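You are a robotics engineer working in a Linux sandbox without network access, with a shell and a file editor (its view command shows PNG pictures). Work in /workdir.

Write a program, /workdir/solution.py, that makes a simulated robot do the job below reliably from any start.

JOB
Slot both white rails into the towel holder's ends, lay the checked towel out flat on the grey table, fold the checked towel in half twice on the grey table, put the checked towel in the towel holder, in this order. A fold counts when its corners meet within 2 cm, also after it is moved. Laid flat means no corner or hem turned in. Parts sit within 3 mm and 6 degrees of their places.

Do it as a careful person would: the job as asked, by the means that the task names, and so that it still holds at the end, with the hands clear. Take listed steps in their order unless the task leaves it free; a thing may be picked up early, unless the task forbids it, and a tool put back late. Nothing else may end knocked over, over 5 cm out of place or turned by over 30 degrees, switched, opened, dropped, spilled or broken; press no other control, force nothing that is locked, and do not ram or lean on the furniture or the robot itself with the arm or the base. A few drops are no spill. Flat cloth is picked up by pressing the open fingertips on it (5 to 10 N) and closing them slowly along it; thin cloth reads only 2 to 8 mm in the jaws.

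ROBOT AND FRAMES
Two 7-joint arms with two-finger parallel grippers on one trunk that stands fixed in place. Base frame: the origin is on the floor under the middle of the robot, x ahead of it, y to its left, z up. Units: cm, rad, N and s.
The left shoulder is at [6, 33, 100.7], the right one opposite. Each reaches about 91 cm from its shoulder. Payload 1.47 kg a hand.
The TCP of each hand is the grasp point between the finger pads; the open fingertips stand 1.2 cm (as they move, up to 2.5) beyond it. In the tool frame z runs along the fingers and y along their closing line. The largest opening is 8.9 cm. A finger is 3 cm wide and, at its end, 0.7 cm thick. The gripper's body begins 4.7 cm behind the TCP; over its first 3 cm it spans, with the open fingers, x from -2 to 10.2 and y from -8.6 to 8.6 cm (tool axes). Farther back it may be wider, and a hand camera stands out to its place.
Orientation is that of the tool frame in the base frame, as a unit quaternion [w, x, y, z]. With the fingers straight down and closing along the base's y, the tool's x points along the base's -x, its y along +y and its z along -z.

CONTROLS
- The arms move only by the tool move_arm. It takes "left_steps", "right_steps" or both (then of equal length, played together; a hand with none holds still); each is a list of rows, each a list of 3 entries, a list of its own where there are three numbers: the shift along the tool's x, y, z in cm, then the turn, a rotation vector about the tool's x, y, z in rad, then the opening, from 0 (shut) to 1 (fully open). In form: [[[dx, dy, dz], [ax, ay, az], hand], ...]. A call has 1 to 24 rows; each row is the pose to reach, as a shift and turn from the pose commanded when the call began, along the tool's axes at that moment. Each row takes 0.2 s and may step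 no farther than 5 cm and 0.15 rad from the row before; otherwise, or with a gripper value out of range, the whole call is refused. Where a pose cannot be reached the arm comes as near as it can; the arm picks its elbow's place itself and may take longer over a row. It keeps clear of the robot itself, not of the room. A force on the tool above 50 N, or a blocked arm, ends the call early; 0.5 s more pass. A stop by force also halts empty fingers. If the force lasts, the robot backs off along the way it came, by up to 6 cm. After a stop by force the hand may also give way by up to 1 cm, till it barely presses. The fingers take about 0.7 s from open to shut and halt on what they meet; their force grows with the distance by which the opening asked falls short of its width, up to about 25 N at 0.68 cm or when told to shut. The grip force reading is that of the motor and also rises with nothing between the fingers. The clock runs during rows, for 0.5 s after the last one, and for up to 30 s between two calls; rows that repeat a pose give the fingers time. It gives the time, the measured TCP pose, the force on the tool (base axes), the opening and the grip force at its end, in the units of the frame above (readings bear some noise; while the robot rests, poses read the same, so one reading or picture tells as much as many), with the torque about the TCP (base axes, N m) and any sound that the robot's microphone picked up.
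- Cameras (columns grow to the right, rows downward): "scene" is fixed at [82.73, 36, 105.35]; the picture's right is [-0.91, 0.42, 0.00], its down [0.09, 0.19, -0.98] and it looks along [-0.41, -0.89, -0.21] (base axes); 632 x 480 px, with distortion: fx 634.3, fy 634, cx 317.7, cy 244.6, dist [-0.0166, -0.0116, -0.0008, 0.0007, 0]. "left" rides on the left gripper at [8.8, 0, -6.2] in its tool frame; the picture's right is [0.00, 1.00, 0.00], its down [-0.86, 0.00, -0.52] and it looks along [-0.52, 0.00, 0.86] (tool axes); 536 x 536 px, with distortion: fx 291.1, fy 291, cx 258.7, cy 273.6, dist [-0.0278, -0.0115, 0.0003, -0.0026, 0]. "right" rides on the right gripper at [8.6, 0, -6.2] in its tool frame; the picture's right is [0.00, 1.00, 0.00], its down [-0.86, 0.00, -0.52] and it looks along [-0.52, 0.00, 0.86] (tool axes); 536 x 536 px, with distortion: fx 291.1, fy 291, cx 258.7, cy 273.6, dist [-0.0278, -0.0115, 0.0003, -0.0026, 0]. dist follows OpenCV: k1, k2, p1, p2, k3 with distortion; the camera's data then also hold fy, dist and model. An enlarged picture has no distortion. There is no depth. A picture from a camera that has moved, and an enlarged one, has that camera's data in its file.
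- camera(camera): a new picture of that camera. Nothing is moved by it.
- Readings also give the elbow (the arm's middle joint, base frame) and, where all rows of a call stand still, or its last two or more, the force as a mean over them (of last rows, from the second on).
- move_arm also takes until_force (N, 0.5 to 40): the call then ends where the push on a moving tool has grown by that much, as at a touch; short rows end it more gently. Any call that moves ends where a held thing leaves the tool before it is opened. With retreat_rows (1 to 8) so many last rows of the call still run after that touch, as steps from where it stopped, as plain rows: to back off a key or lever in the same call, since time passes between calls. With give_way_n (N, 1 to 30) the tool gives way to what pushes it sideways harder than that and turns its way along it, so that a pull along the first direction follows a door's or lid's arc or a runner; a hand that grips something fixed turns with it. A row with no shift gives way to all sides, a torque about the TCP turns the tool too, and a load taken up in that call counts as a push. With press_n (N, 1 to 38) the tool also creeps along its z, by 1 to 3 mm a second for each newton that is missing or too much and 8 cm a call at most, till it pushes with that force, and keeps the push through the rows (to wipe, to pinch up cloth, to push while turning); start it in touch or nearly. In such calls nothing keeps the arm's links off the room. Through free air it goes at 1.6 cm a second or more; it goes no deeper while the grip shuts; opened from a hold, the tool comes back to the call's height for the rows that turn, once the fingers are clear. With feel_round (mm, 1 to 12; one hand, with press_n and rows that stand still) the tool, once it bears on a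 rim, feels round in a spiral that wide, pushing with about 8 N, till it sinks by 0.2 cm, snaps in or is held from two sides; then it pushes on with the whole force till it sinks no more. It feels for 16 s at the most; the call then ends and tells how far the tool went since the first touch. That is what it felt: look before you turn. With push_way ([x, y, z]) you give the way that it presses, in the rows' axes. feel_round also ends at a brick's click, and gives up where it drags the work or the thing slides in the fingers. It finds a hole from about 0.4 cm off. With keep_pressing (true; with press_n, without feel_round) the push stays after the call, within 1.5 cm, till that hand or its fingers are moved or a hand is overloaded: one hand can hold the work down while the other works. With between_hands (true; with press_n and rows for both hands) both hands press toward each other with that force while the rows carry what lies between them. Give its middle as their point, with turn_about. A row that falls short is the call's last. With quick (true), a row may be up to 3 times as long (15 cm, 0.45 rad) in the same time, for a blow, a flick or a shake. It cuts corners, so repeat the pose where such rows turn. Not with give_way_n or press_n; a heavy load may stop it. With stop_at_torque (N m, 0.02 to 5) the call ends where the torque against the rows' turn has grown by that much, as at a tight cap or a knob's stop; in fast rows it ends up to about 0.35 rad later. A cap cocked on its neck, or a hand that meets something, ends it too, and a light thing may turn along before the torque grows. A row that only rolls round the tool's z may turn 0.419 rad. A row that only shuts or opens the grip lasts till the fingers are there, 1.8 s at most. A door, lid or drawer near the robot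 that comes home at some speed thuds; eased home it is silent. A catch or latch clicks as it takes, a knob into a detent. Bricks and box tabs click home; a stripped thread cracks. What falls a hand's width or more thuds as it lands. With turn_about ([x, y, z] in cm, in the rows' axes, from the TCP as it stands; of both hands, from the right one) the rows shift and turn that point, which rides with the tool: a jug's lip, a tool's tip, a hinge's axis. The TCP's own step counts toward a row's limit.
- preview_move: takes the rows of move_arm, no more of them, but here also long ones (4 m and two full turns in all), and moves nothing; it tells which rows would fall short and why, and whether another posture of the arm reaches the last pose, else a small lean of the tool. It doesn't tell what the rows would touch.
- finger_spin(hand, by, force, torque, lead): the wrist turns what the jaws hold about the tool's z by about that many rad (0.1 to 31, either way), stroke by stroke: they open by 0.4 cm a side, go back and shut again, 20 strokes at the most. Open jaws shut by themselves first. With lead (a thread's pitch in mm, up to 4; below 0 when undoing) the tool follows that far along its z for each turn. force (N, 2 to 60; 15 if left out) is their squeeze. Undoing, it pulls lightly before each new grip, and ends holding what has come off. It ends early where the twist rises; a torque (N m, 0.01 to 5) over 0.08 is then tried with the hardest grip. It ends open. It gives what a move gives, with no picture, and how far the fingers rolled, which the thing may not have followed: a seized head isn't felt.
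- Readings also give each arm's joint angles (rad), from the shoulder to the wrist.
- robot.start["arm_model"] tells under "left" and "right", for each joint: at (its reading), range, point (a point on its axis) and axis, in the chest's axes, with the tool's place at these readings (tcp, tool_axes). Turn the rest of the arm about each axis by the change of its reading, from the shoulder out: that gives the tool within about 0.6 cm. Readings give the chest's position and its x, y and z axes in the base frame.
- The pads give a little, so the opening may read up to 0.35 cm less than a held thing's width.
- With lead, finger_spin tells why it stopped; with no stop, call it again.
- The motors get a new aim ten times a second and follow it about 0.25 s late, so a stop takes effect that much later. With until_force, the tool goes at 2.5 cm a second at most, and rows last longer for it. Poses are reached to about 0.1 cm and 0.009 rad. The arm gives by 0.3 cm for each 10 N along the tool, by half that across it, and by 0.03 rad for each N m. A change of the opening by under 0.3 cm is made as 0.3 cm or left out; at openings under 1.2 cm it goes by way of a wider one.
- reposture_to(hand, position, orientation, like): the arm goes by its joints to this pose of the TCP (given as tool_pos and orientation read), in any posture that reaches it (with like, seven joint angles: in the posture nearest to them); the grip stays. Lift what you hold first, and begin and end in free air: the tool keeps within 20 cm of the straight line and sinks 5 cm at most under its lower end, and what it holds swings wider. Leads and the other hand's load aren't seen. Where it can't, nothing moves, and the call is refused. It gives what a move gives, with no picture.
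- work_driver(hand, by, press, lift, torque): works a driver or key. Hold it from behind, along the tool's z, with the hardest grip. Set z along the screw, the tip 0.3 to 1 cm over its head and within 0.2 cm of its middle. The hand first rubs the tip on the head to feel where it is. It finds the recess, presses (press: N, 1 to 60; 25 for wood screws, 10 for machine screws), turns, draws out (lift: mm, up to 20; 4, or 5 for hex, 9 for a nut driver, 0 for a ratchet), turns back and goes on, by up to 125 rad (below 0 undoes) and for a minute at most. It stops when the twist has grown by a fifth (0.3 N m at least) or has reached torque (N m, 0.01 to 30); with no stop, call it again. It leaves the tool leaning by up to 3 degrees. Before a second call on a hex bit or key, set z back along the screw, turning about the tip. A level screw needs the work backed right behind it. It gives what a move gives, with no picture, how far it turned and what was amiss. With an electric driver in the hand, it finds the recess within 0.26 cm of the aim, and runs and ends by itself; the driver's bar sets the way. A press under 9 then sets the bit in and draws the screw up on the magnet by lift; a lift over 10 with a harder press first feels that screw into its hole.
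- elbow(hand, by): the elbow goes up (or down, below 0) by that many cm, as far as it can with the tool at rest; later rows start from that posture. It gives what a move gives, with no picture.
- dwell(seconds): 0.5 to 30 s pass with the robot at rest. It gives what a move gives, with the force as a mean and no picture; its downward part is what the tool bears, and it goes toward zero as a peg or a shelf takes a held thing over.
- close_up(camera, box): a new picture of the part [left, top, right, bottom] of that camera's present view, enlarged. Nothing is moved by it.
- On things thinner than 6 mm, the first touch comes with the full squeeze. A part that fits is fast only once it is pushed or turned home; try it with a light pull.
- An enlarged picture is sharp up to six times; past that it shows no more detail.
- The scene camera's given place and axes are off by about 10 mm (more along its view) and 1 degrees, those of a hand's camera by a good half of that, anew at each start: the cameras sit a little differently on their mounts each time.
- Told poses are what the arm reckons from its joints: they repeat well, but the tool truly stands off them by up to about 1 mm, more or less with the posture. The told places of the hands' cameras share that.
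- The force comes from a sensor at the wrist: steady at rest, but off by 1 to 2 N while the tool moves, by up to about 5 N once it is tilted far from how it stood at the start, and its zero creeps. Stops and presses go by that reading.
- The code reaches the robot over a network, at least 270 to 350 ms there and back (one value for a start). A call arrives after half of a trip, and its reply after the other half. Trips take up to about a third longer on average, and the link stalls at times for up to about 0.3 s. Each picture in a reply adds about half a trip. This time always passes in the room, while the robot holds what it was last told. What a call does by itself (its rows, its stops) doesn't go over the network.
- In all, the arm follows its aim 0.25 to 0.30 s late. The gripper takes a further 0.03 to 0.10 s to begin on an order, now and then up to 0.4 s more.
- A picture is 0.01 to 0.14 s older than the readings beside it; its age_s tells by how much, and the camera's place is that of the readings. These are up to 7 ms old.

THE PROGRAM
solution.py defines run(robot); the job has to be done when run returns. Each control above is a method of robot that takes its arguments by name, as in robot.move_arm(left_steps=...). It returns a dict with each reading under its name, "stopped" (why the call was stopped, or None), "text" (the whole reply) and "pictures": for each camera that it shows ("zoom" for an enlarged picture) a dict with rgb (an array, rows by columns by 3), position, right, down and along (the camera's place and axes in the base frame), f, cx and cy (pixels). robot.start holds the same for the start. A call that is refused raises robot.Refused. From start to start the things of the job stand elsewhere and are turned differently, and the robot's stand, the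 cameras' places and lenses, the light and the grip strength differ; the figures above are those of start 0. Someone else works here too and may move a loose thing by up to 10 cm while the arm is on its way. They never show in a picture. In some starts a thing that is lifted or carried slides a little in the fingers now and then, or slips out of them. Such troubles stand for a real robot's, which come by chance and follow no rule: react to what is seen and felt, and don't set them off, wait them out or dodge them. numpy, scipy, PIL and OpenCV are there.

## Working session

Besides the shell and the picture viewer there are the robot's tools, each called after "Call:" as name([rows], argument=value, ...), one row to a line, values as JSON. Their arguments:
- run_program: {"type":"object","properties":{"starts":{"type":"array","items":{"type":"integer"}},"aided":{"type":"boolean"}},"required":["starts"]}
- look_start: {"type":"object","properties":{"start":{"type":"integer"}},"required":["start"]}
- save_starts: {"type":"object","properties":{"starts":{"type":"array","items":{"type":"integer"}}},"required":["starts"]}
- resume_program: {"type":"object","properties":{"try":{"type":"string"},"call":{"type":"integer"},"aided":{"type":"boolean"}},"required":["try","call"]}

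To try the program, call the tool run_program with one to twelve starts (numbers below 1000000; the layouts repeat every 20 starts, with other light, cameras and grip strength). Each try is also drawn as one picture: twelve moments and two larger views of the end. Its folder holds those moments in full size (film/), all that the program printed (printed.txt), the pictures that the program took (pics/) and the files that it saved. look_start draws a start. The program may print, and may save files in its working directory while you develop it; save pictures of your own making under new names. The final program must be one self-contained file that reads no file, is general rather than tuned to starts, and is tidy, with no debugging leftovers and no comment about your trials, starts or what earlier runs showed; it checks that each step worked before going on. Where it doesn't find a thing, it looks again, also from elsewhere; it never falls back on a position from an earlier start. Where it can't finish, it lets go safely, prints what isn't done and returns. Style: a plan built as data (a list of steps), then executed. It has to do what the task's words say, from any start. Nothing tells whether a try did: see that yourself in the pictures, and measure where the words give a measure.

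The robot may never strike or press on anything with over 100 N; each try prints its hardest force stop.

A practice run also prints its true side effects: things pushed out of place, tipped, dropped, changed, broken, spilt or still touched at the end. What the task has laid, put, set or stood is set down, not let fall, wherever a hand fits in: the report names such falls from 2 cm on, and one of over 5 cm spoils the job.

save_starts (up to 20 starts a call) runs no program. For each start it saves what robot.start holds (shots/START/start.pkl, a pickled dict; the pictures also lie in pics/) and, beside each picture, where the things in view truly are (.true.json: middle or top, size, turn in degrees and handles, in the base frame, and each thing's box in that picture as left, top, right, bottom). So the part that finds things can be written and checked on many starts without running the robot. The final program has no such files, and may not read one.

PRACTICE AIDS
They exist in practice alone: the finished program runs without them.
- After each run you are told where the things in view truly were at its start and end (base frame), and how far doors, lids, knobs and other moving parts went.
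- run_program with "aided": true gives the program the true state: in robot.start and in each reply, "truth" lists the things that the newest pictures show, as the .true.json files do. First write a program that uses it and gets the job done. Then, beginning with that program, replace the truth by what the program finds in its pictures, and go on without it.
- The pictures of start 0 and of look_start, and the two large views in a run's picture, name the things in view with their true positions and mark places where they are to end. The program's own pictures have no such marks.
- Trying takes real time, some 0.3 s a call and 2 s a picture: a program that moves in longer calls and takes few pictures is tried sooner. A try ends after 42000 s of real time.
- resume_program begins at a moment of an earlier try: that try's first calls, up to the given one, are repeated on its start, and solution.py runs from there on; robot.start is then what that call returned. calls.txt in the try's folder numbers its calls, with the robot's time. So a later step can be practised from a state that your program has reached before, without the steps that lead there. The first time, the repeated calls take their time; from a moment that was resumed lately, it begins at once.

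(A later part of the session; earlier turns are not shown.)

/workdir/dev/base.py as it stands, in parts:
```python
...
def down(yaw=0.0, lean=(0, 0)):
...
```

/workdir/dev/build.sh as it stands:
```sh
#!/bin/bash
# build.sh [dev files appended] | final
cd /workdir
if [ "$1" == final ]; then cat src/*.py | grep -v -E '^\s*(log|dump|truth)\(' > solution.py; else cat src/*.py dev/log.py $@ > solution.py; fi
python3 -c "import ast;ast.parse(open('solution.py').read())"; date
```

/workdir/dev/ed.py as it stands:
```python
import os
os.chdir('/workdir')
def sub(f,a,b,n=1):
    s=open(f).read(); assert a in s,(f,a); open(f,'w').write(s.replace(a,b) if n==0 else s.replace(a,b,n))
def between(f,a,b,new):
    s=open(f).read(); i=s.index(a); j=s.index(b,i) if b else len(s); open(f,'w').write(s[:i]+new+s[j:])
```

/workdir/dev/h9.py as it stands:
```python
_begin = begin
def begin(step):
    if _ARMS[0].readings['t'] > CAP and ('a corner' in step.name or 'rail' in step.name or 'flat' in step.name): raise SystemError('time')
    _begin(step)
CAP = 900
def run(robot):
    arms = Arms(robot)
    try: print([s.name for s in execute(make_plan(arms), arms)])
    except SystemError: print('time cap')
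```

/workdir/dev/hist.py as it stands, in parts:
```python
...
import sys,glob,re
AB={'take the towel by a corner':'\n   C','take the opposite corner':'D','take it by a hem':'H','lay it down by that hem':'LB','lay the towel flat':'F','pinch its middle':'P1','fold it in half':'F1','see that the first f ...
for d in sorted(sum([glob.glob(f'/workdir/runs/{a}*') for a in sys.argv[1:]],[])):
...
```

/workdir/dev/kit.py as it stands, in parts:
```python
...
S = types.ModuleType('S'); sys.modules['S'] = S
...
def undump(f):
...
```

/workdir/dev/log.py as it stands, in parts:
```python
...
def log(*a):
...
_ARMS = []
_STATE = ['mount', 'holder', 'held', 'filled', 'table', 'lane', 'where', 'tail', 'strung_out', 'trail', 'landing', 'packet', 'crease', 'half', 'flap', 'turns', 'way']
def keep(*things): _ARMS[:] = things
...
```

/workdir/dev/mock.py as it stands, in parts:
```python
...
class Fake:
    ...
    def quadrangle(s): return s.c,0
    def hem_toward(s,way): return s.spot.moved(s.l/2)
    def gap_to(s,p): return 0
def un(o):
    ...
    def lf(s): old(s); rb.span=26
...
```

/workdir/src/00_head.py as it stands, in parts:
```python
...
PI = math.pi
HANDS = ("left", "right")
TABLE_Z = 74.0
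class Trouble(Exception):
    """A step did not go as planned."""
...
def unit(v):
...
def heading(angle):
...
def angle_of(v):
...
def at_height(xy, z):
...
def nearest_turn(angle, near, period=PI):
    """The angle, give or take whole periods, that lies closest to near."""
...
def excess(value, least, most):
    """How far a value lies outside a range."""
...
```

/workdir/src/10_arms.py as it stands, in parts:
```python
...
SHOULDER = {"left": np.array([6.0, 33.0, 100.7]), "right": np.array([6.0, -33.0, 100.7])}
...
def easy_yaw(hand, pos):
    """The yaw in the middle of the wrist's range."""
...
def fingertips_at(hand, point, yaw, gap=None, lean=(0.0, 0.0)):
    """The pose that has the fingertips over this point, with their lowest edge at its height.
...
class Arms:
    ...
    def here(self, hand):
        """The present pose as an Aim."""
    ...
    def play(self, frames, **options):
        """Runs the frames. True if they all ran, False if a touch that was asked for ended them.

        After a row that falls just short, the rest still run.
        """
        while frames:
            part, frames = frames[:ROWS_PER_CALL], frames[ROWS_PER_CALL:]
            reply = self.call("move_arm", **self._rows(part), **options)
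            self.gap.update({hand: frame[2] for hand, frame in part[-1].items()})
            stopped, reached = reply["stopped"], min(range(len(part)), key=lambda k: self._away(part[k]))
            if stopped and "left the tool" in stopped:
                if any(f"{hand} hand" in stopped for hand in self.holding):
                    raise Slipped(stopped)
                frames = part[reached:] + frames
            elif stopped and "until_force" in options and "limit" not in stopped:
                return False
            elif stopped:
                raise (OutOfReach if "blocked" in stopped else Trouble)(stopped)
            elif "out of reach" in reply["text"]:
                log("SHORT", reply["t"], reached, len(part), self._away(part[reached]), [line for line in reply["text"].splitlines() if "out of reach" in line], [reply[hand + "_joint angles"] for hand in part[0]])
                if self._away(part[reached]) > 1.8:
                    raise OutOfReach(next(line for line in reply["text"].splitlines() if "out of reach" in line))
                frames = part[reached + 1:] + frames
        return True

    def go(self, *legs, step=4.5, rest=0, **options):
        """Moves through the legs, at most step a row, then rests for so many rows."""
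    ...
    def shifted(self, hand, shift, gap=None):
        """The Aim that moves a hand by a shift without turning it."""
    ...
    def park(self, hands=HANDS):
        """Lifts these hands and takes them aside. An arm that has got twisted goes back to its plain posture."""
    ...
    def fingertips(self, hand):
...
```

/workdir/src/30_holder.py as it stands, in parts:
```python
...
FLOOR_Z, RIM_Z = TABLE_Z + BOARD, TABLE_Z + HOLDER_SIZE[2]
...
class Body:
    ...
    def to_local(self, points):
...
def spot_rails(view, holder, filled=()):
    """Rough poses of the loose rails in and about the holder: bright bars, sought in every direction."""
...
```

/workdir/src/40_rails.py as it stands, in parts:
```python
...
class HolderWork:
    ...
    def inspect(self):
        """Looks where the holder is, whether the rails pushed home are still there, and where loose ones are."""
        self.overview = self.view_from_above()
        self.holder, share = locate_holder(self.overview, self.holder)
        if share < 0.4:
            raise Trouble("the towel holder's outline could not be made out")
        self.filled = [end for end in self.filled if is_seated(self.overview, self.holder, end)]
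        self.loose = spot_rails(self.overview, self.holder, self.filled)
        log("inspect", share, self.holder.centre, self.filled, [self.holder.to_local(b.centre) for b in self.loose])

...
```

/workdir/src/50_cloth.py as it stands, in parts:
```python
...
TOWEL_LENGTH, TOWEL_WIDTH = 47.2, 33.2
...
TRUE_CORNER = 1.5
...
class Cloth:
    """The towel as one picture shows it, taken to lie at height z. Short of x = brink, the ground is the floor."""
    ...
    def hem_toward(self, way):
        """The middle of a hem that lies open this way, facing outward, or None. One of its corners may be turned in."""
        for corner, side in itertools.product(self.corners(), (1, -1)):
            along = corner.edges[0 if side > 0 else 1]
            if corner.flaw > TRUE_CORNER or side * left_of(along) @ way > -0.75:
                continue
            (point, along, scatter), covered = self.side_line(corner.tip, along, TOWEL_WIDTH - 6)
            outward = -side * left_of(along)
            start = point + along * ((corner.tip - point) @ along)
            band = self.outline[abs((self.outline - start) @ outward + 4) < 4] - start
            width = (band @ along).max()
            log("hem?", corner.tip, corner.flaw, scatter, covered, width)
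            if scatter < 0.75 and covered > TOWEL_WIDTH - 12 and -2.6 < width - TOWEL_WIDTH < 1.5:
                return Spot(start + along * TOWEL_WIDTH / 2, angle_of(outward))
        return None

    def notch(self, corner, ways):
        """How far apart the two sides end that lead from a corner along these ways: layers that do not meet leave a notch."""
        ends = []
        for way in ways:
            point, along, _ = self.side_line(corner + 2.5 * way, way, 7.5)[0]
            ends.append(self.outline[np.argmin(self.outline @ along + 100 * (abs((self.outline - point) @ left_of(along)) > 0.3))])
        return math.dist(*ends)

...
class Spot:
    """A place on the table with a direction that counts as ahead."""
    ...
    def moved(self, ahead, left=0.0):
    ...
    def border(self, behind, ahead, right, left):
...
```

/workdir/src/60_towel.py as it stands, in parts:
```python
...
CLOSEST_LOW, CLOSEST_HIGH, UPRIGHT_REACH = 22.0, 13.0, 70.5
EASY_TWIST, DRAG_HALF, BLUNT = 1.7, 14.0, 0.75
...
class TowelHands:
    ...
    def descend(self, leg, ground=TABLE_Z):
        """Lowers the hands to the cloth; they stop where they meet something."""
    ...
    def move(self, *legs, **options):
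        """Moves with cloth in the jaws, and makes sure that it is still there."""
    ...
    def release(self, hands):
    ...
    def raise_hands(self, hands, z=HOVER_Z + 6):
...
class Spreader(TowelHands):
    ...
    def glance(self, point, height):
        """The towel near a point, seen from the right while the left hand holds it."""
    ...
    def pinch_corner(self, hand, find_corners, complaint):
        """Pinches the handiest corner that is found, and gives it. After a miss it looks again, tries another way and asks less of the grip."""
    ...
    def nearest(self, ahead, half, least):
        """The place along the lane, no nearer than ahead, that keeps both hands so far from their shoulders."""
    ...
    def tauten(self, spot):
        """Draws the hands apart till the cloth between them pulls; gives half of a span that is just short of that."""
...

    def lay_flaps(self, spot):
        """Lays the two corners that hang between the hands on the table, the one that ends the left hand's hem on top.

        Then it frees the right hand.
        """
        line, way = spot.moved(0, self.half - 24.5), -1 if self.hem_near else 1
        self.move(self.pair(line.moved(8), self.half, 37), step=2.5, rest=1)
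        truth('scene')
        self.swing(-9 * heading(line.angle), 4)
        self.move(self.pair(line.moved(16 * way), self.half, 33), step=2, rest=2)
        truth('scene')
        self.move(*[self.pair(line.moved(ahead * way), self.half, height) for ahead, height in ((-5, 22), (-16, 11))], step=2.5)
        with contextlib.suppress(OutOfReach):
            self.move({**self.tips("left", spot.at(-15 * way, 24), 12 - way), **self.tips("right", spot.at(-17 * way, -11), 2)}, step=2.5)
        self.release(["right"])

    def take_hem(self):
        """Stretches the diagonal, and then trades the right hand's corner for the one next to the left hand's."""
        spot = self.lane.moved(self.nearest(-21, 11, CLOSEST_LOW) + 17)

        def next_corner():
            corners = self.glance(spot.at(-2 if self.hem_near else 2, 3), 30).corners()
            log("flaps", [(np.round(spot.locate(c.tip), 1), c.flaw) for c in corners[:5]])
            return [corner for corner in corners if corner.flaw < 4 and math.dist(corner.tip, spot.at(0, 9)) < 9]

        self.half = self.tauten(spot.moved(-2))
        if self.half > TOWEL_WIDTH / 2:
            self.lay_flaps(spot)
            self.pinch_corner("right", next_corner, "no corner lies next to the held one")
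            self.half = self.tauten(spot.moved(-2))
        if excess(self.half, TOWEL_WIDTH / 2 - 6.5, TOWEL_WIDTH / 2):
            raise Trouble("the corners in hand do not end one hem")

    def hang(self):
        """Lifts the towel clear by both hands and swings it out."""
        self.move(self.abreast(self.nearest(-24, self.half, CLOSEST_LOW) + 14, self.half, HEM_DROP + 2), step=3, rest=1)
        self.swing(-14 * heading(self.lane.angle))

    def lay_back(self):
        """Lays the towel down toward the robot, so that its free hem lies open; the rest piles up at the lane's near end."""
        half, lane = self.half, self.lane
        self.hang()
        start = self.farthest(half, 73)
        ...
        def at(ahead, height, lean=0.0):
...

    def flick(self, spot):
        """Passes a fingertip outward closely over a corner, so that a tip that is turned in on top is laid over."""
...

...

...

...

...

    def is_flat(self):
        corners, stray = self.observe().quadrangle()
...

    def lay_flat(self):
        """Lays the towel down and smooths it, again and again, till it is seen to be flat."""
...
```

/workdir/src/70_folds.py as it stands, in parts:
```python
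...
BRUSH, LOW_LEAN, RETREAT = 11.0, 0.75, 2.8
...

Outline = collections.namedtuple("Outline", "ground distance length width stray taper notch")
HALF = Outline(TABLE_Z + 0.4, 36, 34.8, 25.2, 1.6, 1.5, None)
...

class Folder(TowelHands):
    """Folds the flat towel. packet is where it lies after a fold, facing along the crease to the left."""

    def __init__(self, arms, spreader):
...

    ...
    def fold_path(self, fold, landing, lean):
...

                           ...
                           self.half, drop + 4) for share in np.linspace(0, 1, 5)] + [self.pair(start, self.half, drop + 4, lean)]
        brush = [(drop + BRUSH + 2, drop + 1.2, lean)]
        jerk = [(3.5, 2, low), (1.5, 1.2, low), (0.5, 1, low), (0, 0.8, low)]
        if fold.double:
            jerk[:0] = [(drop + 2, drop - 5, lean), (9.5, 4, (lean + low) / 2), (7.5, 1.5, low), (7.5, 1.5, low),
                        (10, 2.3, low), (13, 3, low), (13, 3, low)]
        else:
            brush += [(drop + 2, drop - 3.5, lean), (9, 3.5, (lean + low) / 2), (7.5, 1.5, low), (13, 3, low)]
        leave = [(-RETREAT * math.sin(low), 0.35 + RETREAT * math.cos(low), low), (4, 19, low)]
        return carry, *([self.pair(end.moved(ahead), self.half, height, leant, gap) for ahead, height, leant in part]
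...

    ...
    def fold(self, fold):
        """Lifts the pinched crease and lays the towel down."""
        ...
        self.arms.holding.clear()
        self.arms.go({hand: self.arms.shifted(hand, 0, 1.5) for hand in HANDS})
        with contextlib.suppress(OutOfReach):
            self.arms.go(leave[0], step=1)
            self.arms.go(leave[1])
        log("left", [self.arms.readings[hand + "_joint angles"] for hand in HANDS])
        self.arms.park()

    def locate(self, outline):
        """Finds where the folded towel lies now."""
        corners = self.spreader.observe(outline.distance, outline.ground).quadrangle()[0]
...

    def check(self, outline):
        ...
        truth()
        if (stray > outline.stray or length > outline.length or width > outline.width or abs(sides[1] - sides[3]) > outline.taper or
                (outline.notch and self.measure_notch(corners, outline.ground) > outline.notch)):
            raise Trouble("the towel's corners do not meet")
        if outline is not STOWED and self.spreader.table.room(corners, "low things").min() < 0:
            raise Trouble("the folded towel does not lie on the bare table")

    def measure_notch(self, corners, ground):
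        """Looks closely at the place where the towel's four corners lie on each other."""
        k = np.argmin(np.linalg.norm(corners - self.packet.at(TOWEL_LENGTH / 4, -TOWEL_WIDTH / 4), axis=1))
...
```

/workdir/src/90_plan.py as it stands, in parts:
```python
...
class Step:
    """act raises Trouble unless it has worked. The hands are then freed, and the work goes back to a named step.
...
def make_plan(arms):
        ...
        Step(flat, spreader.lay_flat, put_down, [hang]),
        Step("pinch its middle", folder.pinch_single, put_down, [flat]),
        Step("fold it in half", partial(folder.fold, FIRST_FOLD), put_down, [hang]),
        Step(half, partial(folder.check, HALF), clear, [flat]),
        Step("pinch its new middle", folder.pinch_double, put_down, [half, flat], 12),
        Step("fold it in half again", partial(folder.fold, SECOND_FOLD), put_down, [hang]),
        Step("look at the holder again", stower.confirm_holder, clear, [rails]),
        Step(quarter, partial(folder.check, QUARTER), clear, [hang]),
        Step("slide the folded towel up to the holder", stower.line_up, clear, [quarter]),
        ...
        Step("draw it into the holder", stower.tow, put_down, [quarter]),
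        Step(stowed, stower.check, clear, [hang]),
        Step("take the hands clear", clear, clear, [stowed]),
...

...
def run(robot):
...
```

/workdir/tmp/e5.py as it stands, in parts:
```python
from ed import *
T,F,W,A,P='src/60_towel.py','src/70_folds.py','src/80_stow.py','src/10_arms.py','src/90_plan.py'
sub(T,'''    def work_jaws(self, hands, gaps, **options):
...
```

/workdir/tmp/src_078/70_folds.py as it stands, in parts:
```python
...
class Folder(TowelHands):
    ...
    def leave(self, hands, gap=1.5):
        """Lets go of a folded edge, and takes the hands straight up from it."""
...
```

```bash
cd /workdir && cp -r src tmp/src_091 && cat > tmp/e2.py <<'E'
from ed import *
f='src/10_arms.py'
sub(f,'''                frames = part[reached + 1:] + frames
''','''                frames, options["quick"] = part[reached + 1:] + frames, "press_n" not in options
''')
sub(f,"After a row that falls just short, the rest still run.","After a row that falls just short, the rest still run, with leave to take a longer step.")

f='src/40_rails.py'
sub(f,'''        """Looks where the holder is, whether the rails pushed home are still there, and where loose ones are."""
''','''        """Looks where the holder is, whether the rails pushed home are still there, and where loose ones are.

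        A loose rail that lies across the holder or near an end comes first, since it is in the other's way.
        """
''')
sub(f,'''        self.loose = spot_rails(self.overview, self.holder, self.filled)
''','''        self.loose = sorted(spot_rails(self.overview, self.holder, self.filled), reverse=True,
                            key=lambda rail: abs(math.sin(rail.angle - self.holder.angle)) + abs(self.holder.to_local(rail.centre)[0]) / 20)
''')

f='src/50_cloth.py'
between(f,'    def notch(self, corner, ways):','    def gap_to(','')
sub(f,'''facing outward, or None. One of its corners may be turned in."""''','''facing outward, or None. Its corners may be turned in a little."""''')
sub(f,'if corner.flaw > TRUE_CORNER or side','if corner.flaw > TRUE_CORNER + 1 or side')

f='src/70_folds.py'
between(f,'Outline = collections','\n\nclass Folder','''Outline = collections.namedtuple("Outline", "ground distance length width")
HALF = Outline(TABLE_Z + 0.4, 36, TOWEL_WIDTH, TOWEL_LENGTH / 2)
QUARTER = Outline(TABLE_Z + 0.8, 30, TOWEL_LENGTH / 2, TOWEL_WIDTH / 2)
STOWED = QUARTER._replace(ground=FLOOR_Z + 0.8)
CORNER_PLAY = 2.2
''')
between(f,'        if (stray > outline.stray or','        if outline is not STOWED','''        if max(stray, length - outline.length, width - outline.width, abs(sides[1] - sides[3])) > CORNER_PLAY:
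            raise Trouble("the towel's corners do not meet")
''')
between(f,'\n    def measure_notch(',None,'\n\n')
sub(f,'''        brush = [(drop + BRUSH + 2, drop + 1.2, lean)]
        jerk =''','''        jerk =''')
sub(f,'''        if fold.double:
            jerk[:0]''','''        if fold.double:
            brush = [(drop + BRUSH + 2, drop + 1.2, lean)]
            jerk[:0]''')
sub(f,'''            brush += [(drop + 2, drop - 3.5, lean), (9, 3.5, (lean + low) / 2), (7.5, 1.5, low), (13, 3, low)]
''','''            brush = [(drop + BRUSH + 2, drop - 0.2, lean), (drop + 2, drop - 3.5, lean), (9, 3.5, (lean + low) / 2),
                     (7.5, 1.5, low), (13, 3, low)]
''')
between(f,'        self.arms.go({hand: self.arms.shifted(hand, 0, 1.5) for hand in HANDS})','    def locate(','''        self.arms.go({hand: self.arms.shifted(hand, 0, 1.5) for hand in HANDS})
        with contextlib.suppress(Trouble):
            self.arms.go(leave[0], step=1)
            self.arms.go(leave[1])
        log("left", [self.arms.readings[hand + "_joint angles"] for hand in HANDS])
        with contextlib.suppress(Trouble):
            self.arms.park()

''')

f='src/60_towel.py'
between(f,'    def take_hem(self):','    def hang(self):','''    def take_hem(self):
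        """Stretches the diagonal, and then trades the right hand's corner for the one next to the left hand's.

        If only the other corner lies open, the left hand lets go, so that the work can start afresh from that one.
        """
        spot, way = self.lane.moved(self.nearest(-21, 11, CLOSEST_LOW) + 17), -1 if self.hem_near else 1

        def next_corner():
            corners = self.glance(spot.at(2 * way, 3), 30).corners()
            log("flaps", [(np.round(spot.locate(c.tip), 1), c.flaw) for c in corners[:5]])
            found = [corner for corner in corners if corner.flaw < 4 and math.dist(spot.locate(corner.tip) * np.array([0.7, 1]), (way, 9)) < 8.5]
            if not found and corners and corners[0].flaw < 1:
                self.move({"left": self.arms.shifted("left", [0, 0, TABLE_Z + 2 - self.arms.fingertips("left")[2]])}, step=2)
                self.release(["left"])
                self.hems = heading(spot.angle + 0.6 * way)
            return found

        self.half = self.tauten(spot.moved(-2))
        if self.half > TOWEL_WIDTH / 2:
            self.lay_flaps(spot, way)
            self.pinch_corner("right", next_corner, "no corner lies next to the held one")
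            self.half = self.tauten(spot.moved(-2))
        if excess(self.half, TOWEL_WIDTH / 2 - 7, TOWEL_WIDTH / 2):
            raise Trouble("the corners in hand do not end one hem")

''')
sub(f,'''    def lay_flaps(self, spot):
        """Lays the two corners that hang between the hands on the table, the one that ends the left hand's hem on top.

        Then it frees the right hand.
        """
        line, way = spot.moved(0, self.half - 24.5), -1 if self.hem_near else 1
''','''    def lay_flaps(self, spot, way):
        """Lays the two corners that hang between the hands on the table, and frees the right hand.

        They point ahead (way 1) or back (-1), so that the one that ends the left hand's hem lies on top.
        """
        line = spot.moved(0, self.half - 24.5)
''')
between(f,'    def flick(self, spot):','    def is_flat(self):','''    def flick(self, spot, run):
        """Passes a fingertip outward closely over a corner, which lays over a tip that stands or lies on top, and presses that down."""
        def cost(hand, yaw):
            room = self.table.room(Spot(spot.centre, yaw).border(10.5, 4, 7.5, 7.5), "tall things").min()
            return (excess(math.dist(spot.centre, SHOULDER[hand][:2]), 30, UPRIGHT_REACH - 5) + max(1 - room, 0) +
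                    abs(nearest_turn(yaw - easy_yaw(hand, spot.centre), 0, 2 * PI)))

        hand, yaw = min(itertools.product(HANDS, (spot.angle + PI / 2, spot.angle - PI / 2)), key=lambda way: cost(*way))

        def over(ahead, height):
            return {hand: fingertips_at(hand, at_height(spot.at(ahead), TABLE_Z + height), yaw, 0.0)}

        self.arms.park([HANDS[hand == "left"]])
        with contextlib.suppress(OutOfReach):
            self.arms.go(over(-run, 15), over(-run, 5))
            self.descend(over(-run, 0.7))
            log("flick", hand, spot.centre, run, self.arms.fingertips(hand), self.arms.here(hand).lean)
            self.arms.go(over(-0.6, 0.7), step=0.6, until_force=5)
            self.descend(over(-0.4, 0.05))
        self.raise_hands([hand])

    def press_corners(self, chosen):
        """Strokes the chosen corners of the laid towel flat."""
        corners = self.cloth.quadrangle()[0]
        for corner, before, after in zip(corners, np.roll(corners, 1, 0), np.roll(corners, -1, 0)):
            if chosen(corner):
                self.flick(Spot(corner, angle_of(unit(corner - before) + unit(corner - after))), 2.5 + 2 * self.cloth.gap_to(corner))

    def turn_out_corners(self):
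        self.press_corners(lambda corner: BLUNT - 0.1 < self.cloth.gap_to(corner) < 5)

    def press_near_corners(self):
        """The near corners go underneath in the first fold, where one that stands up would be turned in."""
        self.press_corners(lambda corner: (corner - self.cloth.centre) @ heading(self.lane.angle) < 0)
        self.lay_flat()

''')

f='src/90_plan.py'
sub(f,'''        Step("pinch its middle"''','''        Step("press its near corners down", spreader.press_near_corners, put_down, [flat]),
        Step("pinch its middle"''')
sub(f,"partial(folder.check, HALF), clear, [flat])","partial(folder.check, HALF), clear, [half, hang])")
sub(f,"put_down, [half, flat], 12)","put_down, [half, hang], 12)")
sub(f,"partial(folder.check, QUARTER), clear, [hang])","partial(folder.check, QUARTER), clear, [quarter, hang])")
sub(f,"stower.check, clear, [hang])","stower.check, clear, [stowed, hang])")
E
PYTHONPATH=dev python3 tmp/e2.py && sed -i 's/CAP = 900/CAP = 1150/' dev/h9.py && bash dev/build.sh dev/h9.py && python3 dev/undef.py; sed -i "s/'pinch its middle':'P1'/'press its near corners down':'pc','pinch its middle':'P1'/" dev/hist.py; sed -i "s/'tail', 'strung_out'/'hems', 'hem_near', 'strung_out'/" dev/log.py; cat dev/mock.py | head -70
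cat > dev/u15.py <<'E'
from kit import *
for a in "078_start229:16 078_start239:17 081_start240:07 081_start246:15 081_start249:11 081_start249:15 084_start281:13 084_start281:17 084_start285:21 084_start293:13 091_start305:07 091_start305:17 091_start307:11".split():
    d,k=a.split(':'); v,w=undump(f'/workdir/runs/{d}/dump_{k}_cloth.pkl'); c=S.Cloth(v,w,0)
    print(a); h=c.hem_toward(np.array([1.,0])); print('  ->',h)
E
cd dev; python3 u15.py
```

```text
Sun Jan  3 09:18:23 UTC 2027
undefined set()
unused {'restore', 'peek'}
unknown attrs set()
"""Kinematics-only dry run of the towel steps: python3 mock.py RUN..."""
from kit import *
from scipy.spatial.transform import Rotation as R
from dataclasses import replace
import math
S.shot=S.peek=S.truth=lambda *a:None; S.keep=lambda *a:None
V='-v' in sys.argv
if not V: S.log=lambda *a:None
class Robot:
    class Refused(Exception): pass
    def __init__(s):
        s.p={'left':np.array([28.,38,108]),'right':np.array([21.,-66,108])}; s.a={h:S.orientation(math.pi) for h in s.p}; s.w={h:8.89 for h in s.p}; s.t=0; s.span=50; s.notes=[]
        s.start=s.reply()
    def reply(s,stopped=None):
        r=dict(t=s.t,stopped=stopped,text='')
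        for h in s.p:
            x,y,z,w=R.from_matrix(s.a[h]).as_quat(); aim=S.Aim.of(s.p[h],s.a[h])
            roll=S.nearest_turn(aim.yaw-S.easy_yaw(h,s.p[h]),0,2*math.pi)*(1 if h=='left' else -1)
            r.update({h+'_tool_pos':s.p[h].tolist(),h+'_orientation':[w,x,y,z],h+'_gripper_width':max(s.w[h],.5),h+'_wrist_force':[0,0,0],h+'_joint angles':S.PLAIN_POSTURE[h][:6]+[roll]})
        return r
    def move_arm(s,quick=False,**k):
        p0={h:s.p[h].copy() for h in s.p}; a0=dict(s.a); n=max(len(k.get(h+'_steps',[])) for h in s.p); assert n<=24
        for i in range(n):
            for h in s.p:
                if h+'_steps' not in k: continue
                d,r,g=k[h+'_steps'][i]; p=p0[h]+a0[h]@d; a=a0[h]@R.from_rotvec(r).as_matrix(); m=3 if quick else 1
                assert np.linalg.norm(p-s.p[h])<=5*m and R.from_matrix(a.T@s.a[h]).magnitude()<=.15*m,('row',i,h,p-s.p[h],R.from_matrix(a.T@s.a[h]).magnitude())
                s.p[h],s.a[h],s.w[h]=p,a,g*8.89
                if S.stretch(h,p,a)>64.9: s.notes.append(f'{h} stretched {p.round()}')
                tw=abs(S.nearest_turn(S.Aim.of(p,a).yaw-S.easy_yaw(h,p),0,2*math.pi))
                if tw>2.5: s.notes.append(f'{h} twist {tw:.1f}')
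            s.t+=.2
            if k.get('until_force')==4 and 'left_steps' in k and np.linalg.norm(s.p['left']-s.p['right'])>s.span: return s.reply('force')
        s.t+=.9
        return s.reply()
    def dwell(s,seconds): s.t+=seconds; return s.reply()
    def preview_move(s,**k): return {'every row is in reach':1}
    def reposture_to(s,**k): return s.reply()
class Fake:
    def __init__(s,spot,l,w): s.spot=spot; s.c=S.rectangle(spot.centre,spot.angle,l,w); s.centre=spot.centre; s.l=l
    def quadrangle(s): return s.c,0
    def hem_toward(s,way): return s.spot.moved(s.l/2)
    def gap_to(s,p): return 0
def un(o):
    if isinstance(o,list): return [un(b) for b in o]
    if isinstance(o,dict) and '_class' in o:
        x=object.__new__(getattr(S,o['_class'])); x.__dict__.update({k:un(v) for k,v in o.items() if k!='_class'}); return x
    return o
def corner(p,a): return S.Corner(p,np.array([S.heading(a-math.pi/4),S.heading(a+math.pi/4)]),.3)
PLOTS=[]
for run in [a for a in sys.argv[1:] if a[0]!='-']:
    st=pickle.load(open(sorted(glob.glob(f'/workdir/runs/{run}/state_*'))[-1],'rb'))
    if st[2]['table'] is None: continue
    rb=Robot(); arms=S.Arms(rb); eye=S.Eye(arms); work=S.HolderWork(arms,eye); sp=S.Spreader(arms,eye); fo=S.Folder(arms,sp); so=S.Stower(arms,fo,work)
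    work.holder=sp.holder=un(st[1]['holder']); sp.table=un(st[2]['table']); sp.lane=lane=next(sp.table.spots(*S.LANE))
    print(run,'lane',lane.centre,round(math.degrees(lane.angle)),'edge',sp.table.edge)
    def do(name,f):
        t=rb.t; f()
        if rb.notes or V: print('  ',name,round(rb.t-t),sorted(set(rb.notes))[:3]); rb.notes.clear()
    do('corner',lambda:sp.pinch_corner('left',lambda:[corner(lane.at(5,8),-2.5)],''))
    sp.glance=lambda p,h:types.SimpleNamespace(tip_toward=lambda w:corner(p-[0,3],1.2),corners=lambda:[corner(p+[-2,5],3.1)])
    do('diagonal',sp.take_diagonal)
    old=sp.lay_flaps
    def lf(s): old(s); rb.span=26
    sp.lay_flaps=lf
    sp.hem_near='-m' in sys.argv; do('hem',sp.take_hem); do('back',sp.lay_back)
    do('drag',lambda:sp.drag(lane.moved(15),12.5,-8))
    sp.cloth=Fake(lane.moved(sp.farthest(12.5,73)-29),46.5,33.2); do('turn',sp.turn_over); do('relay',sp.relay); do('smooth',lambda:sp.drag(S.Spot(sp.where,lane.angle).moved(22),14,max(4,-lane.locate(sp.where)[0]))); print('   lies at',np.round(lane.locate(sp.where),1),end='')
    sp.cloth=Fake(S.Spot(sp.where,lane.angle),46.5,33.2); arms.go(S.PARKED); sp.cloth.gap_to=lambda p:1; do('flick',sp.turn_out_corners); arms.go(S.PARKED); print('  near corners',[round(min(math.dist(c,S.SHOULDER[h][:2]) for h in S.HANDS)) for c in sp.cloth.c],end='')
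    do('pinch1',fo.pinch_single); do('fold1',lambda:fo.fold(S.FIRST_FOLD)); print('  L1',fo.packet.centre,round(math.degrees(fo.packet.angle))-90,end='')
078_start229:16
hem? [78.28  3.95] 1.5 0.22 26.85 31.96
  -> Spot(centre=array([ 73.73, -12.03]), angle=-0.23635603446560505)
078_start239:17
hem? [ 79.34 -16.03] 0.66 0.3 16.8 32.93
hem? [80.87  9.61] 2.1 0.3 8.7 15.08
hem? [80.87  9.61] 2.1 1.13 27.6 27.58
  -> None
081_start240:07
hem? [ 74.74 -23.38] 0.34 0.65 27.3 31.24
  -> Spot(centre=array([71.47, -7.09]), angle=0.15560260399376283)
081_start246:15
hem? [ 49.56 -17.63] 0.58 0.4 11.7 17.32
  -> None
081_start249:11
hem? [ 80.41 -26.04] 0.21 0.46 26.55 32.61
  -> Spot(centre=array([81.6 , -9.47]), angle=-0.10804531589484163)
081_start249:15
hem? [ 60.14 -23.86] 0.53 0.92 28.5 27.12
hem? [59.59  1.48] 1.93 0.34 7.5 24.62
  -> None
084_start281:13
hem? [ 52.13 -29.09] 0.21 0.58 24.0 23.07
hem? [50.44 -7.82] 0.48 1.24 26.25 22.34
  -> None
084_start281:17
hem? [ 57.39 -23.21] 0.73 0.25 9.45 18.9
  -> None
084_start285:21
hem? [39.34  6.8 ] 1.89 0.33 6.9 29.79
  -> None
084_start293:13
hem? [ 52.08 -35.04] 0.46 0.89 26.55 27.25
  -> None
091_start305:07
hem? [59.83  5.16] 1.54 0.29 6.6 30.36
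hem? [61.37  3.62] 1.57 0.15 27.0 29.86
hem? [ 57.33 -25.96] 2.24 0.17 6.3 31.16
  -> None
091_start305:17
hem? [53.12 -4.58] 2.08 0.22 12.15 19.14
  -> None
091_start307:11
hem? [55.94 -9.73] 0.97 0.46 18.15 22.28
hem? [ 43.7  -19.93] 1.28 1.72 15.9 24.61
hem? [51.37 -1.81] 2.0 0.36 9.0 8.98
hem? [48.66  5.1 ] 2.2 1.84 11.55 27.93
  -> None
```

```bash
cd /workdir && cat > tmp/e3.py <<'E'
from ed import *
f='src/50_cloth.py'
between(f,'''            band = self.outline[abs((self.outline - start) @ outward + 4) < 4] - start''','        return None\n','''            band = (self.outline[abs((self.outline - start) @ outward + 4) < 4] - start) @ along
            first = max(band.min(), -2) if corner.flaw > 1 else 0
            log("hem?", corner.tip, corner.flaw, scatter, covered, band.max() - first)
            if scatter < 0.75 and covered > TOWEL_WIDTH - 12 and -3.5 < band.max() - first - TOWEL_WIDTH < 1.5:
                return Spot(start + along * (first + TOWEL_WIDTH / 2), angle_of(outward))
''')
sub('dev/mock.py','def lf(s): old(s); rb.span=26','def lf(*s): old(*s); rb.span=26')
E
PYTHONPATH=dev python3 tmp/e3.py; cd dev; python3 u15.py | grep -E "^0|->" | paste - - | cut -c1-100; python3 mock.py $(cat all.txt) 2>&1 | tail -30 | cut -c1-200; cd ..; bash dev/build.sh dev/h9.py
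```

```text
078_start229:16	  -> Spot(centre=array([ 74.  , -10.91]), angle=-0.23635603446560505)
078_start239:17	  -> None
081_start240:07	  -> Spot(centre=array([71.47, -7.09]), angle=0.15560260399376283)
081_start246:15	  -> None
081_start249:11	  -> Spot(centre=array([81.6 , -9.47]), angle=-0.10804531589484163)
081_start249:15	  -> None
084_start281:13	  -> None
084_start281:17	  -> None
084_start285:21	  -> None
084_start293:13	  -> None
091_start305:07	  -> Spot(centre=array([ 60.91, -11.56]), angle=-0.05049957222570262)
091_start305:17	  -> None
091_start307:11	  -> None
   lies at [0. 0.]  near corners [72, 30, 22, 65]  L1 [ 56.   -12.16] 56  L2 [56.   -8.16] 0
   route 66 0.0 [ 54.98 -18.95] cost 0.0 room 3.8078865529319543
057_start190 lane [ 52.  -13.2] 0 edge 24.0
   lies at [0. 0.]  near corners [75, 37, 23, 69]  L1 [ 52.  -12.2] 36  L2 [56.  -9.2] 0
   route 168 -1.05 [ 35.96 -25.79] cost 3.3 room 1.0
059_start211 lane [ 58.   -19.48] 4 edge 29.0
   lies at [0. 0.]  near corners [81, 40, 30, 76]  L1 [ 52.   -12.48] 36  L2 [ 55.   -13.48] 0
   route -2 1.3 [ 77.1  -31.39] cost 5.2 room 4.0
057_start192 lane [57.    3.47] 0 edge 29.0
   lies at [0. 0.]  near corners [75, 31, 34, 77]  L1 [50.    3.47] 28  L2 [59.    2.47] -4
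   route 11 0.85 [73.73 -6.95] cost 2.2 room 3.905124837953327
059_start213 lane [ 45.   -23.31] -4 edge 19.0
   lies at [0. 0.]  near corners [68, 33, 16, 62]  L1 [ 46.   -22.31] 0   fold2 23 ['left twist 2.5']
  L2 [ 58.   -24.31] 4
   route 81 0.0 [ 52.39 -27.75] cost 0.0 room 4.0
059_start214 lane [54.    3.38] 0 edge 24.0
   lies at [0. 0.]  near corners [72, 28, 32, 74]  L1 [47.    7.38] 32  L2 [59.    2.38] -4
   route 71 0.0 [59.42 -7.49] cost 0.0 room 3.5355339059327378
057_start195 lane [53.   -9.62] 0 edge 24.0
   lies at [0. 0.]  near corners [75, 35, 25, 71]  L1 [ 51.   -11.62] 36  L2 [56.   -4.62] -8
   route 16 0.95 [ 76.89 -21.57] cost 3.0 room 4.0
056_start177 lane [48.   -7.36] 0 edge 19.0
   lies at [0. 0.]  near corners [69, 30, 21, 66]  L1 [54.   -3.36] 24  L2 [56.   -8.36] 0
   route 0 1.15 [ 76.13 -15.6 ] cost 4.2 room 4.031128874149275
053_start158 lane [54.   -8.82] 4 edge 24.0
   lies at [0. 0.]  near corners [74, 36, 27, 73]  L1 [51.   -7.82] 40  L2 [55.   -3.82] -8
   route 31 0.1 [ 78.57 -30.09] cost 0.1 room 3.0
057_start199 lane [54.    1.57] 0 edge 24.0
   lies at [0. 0.]  near corners [73, 29, 31, 73]  L1 [54.   -4.43] 52  L2 [56.   -3.43] -8
   route 140 -0.75 [35.13 -4.33] cost 1.7 room 2.0
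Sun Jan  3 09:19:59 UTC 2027
```

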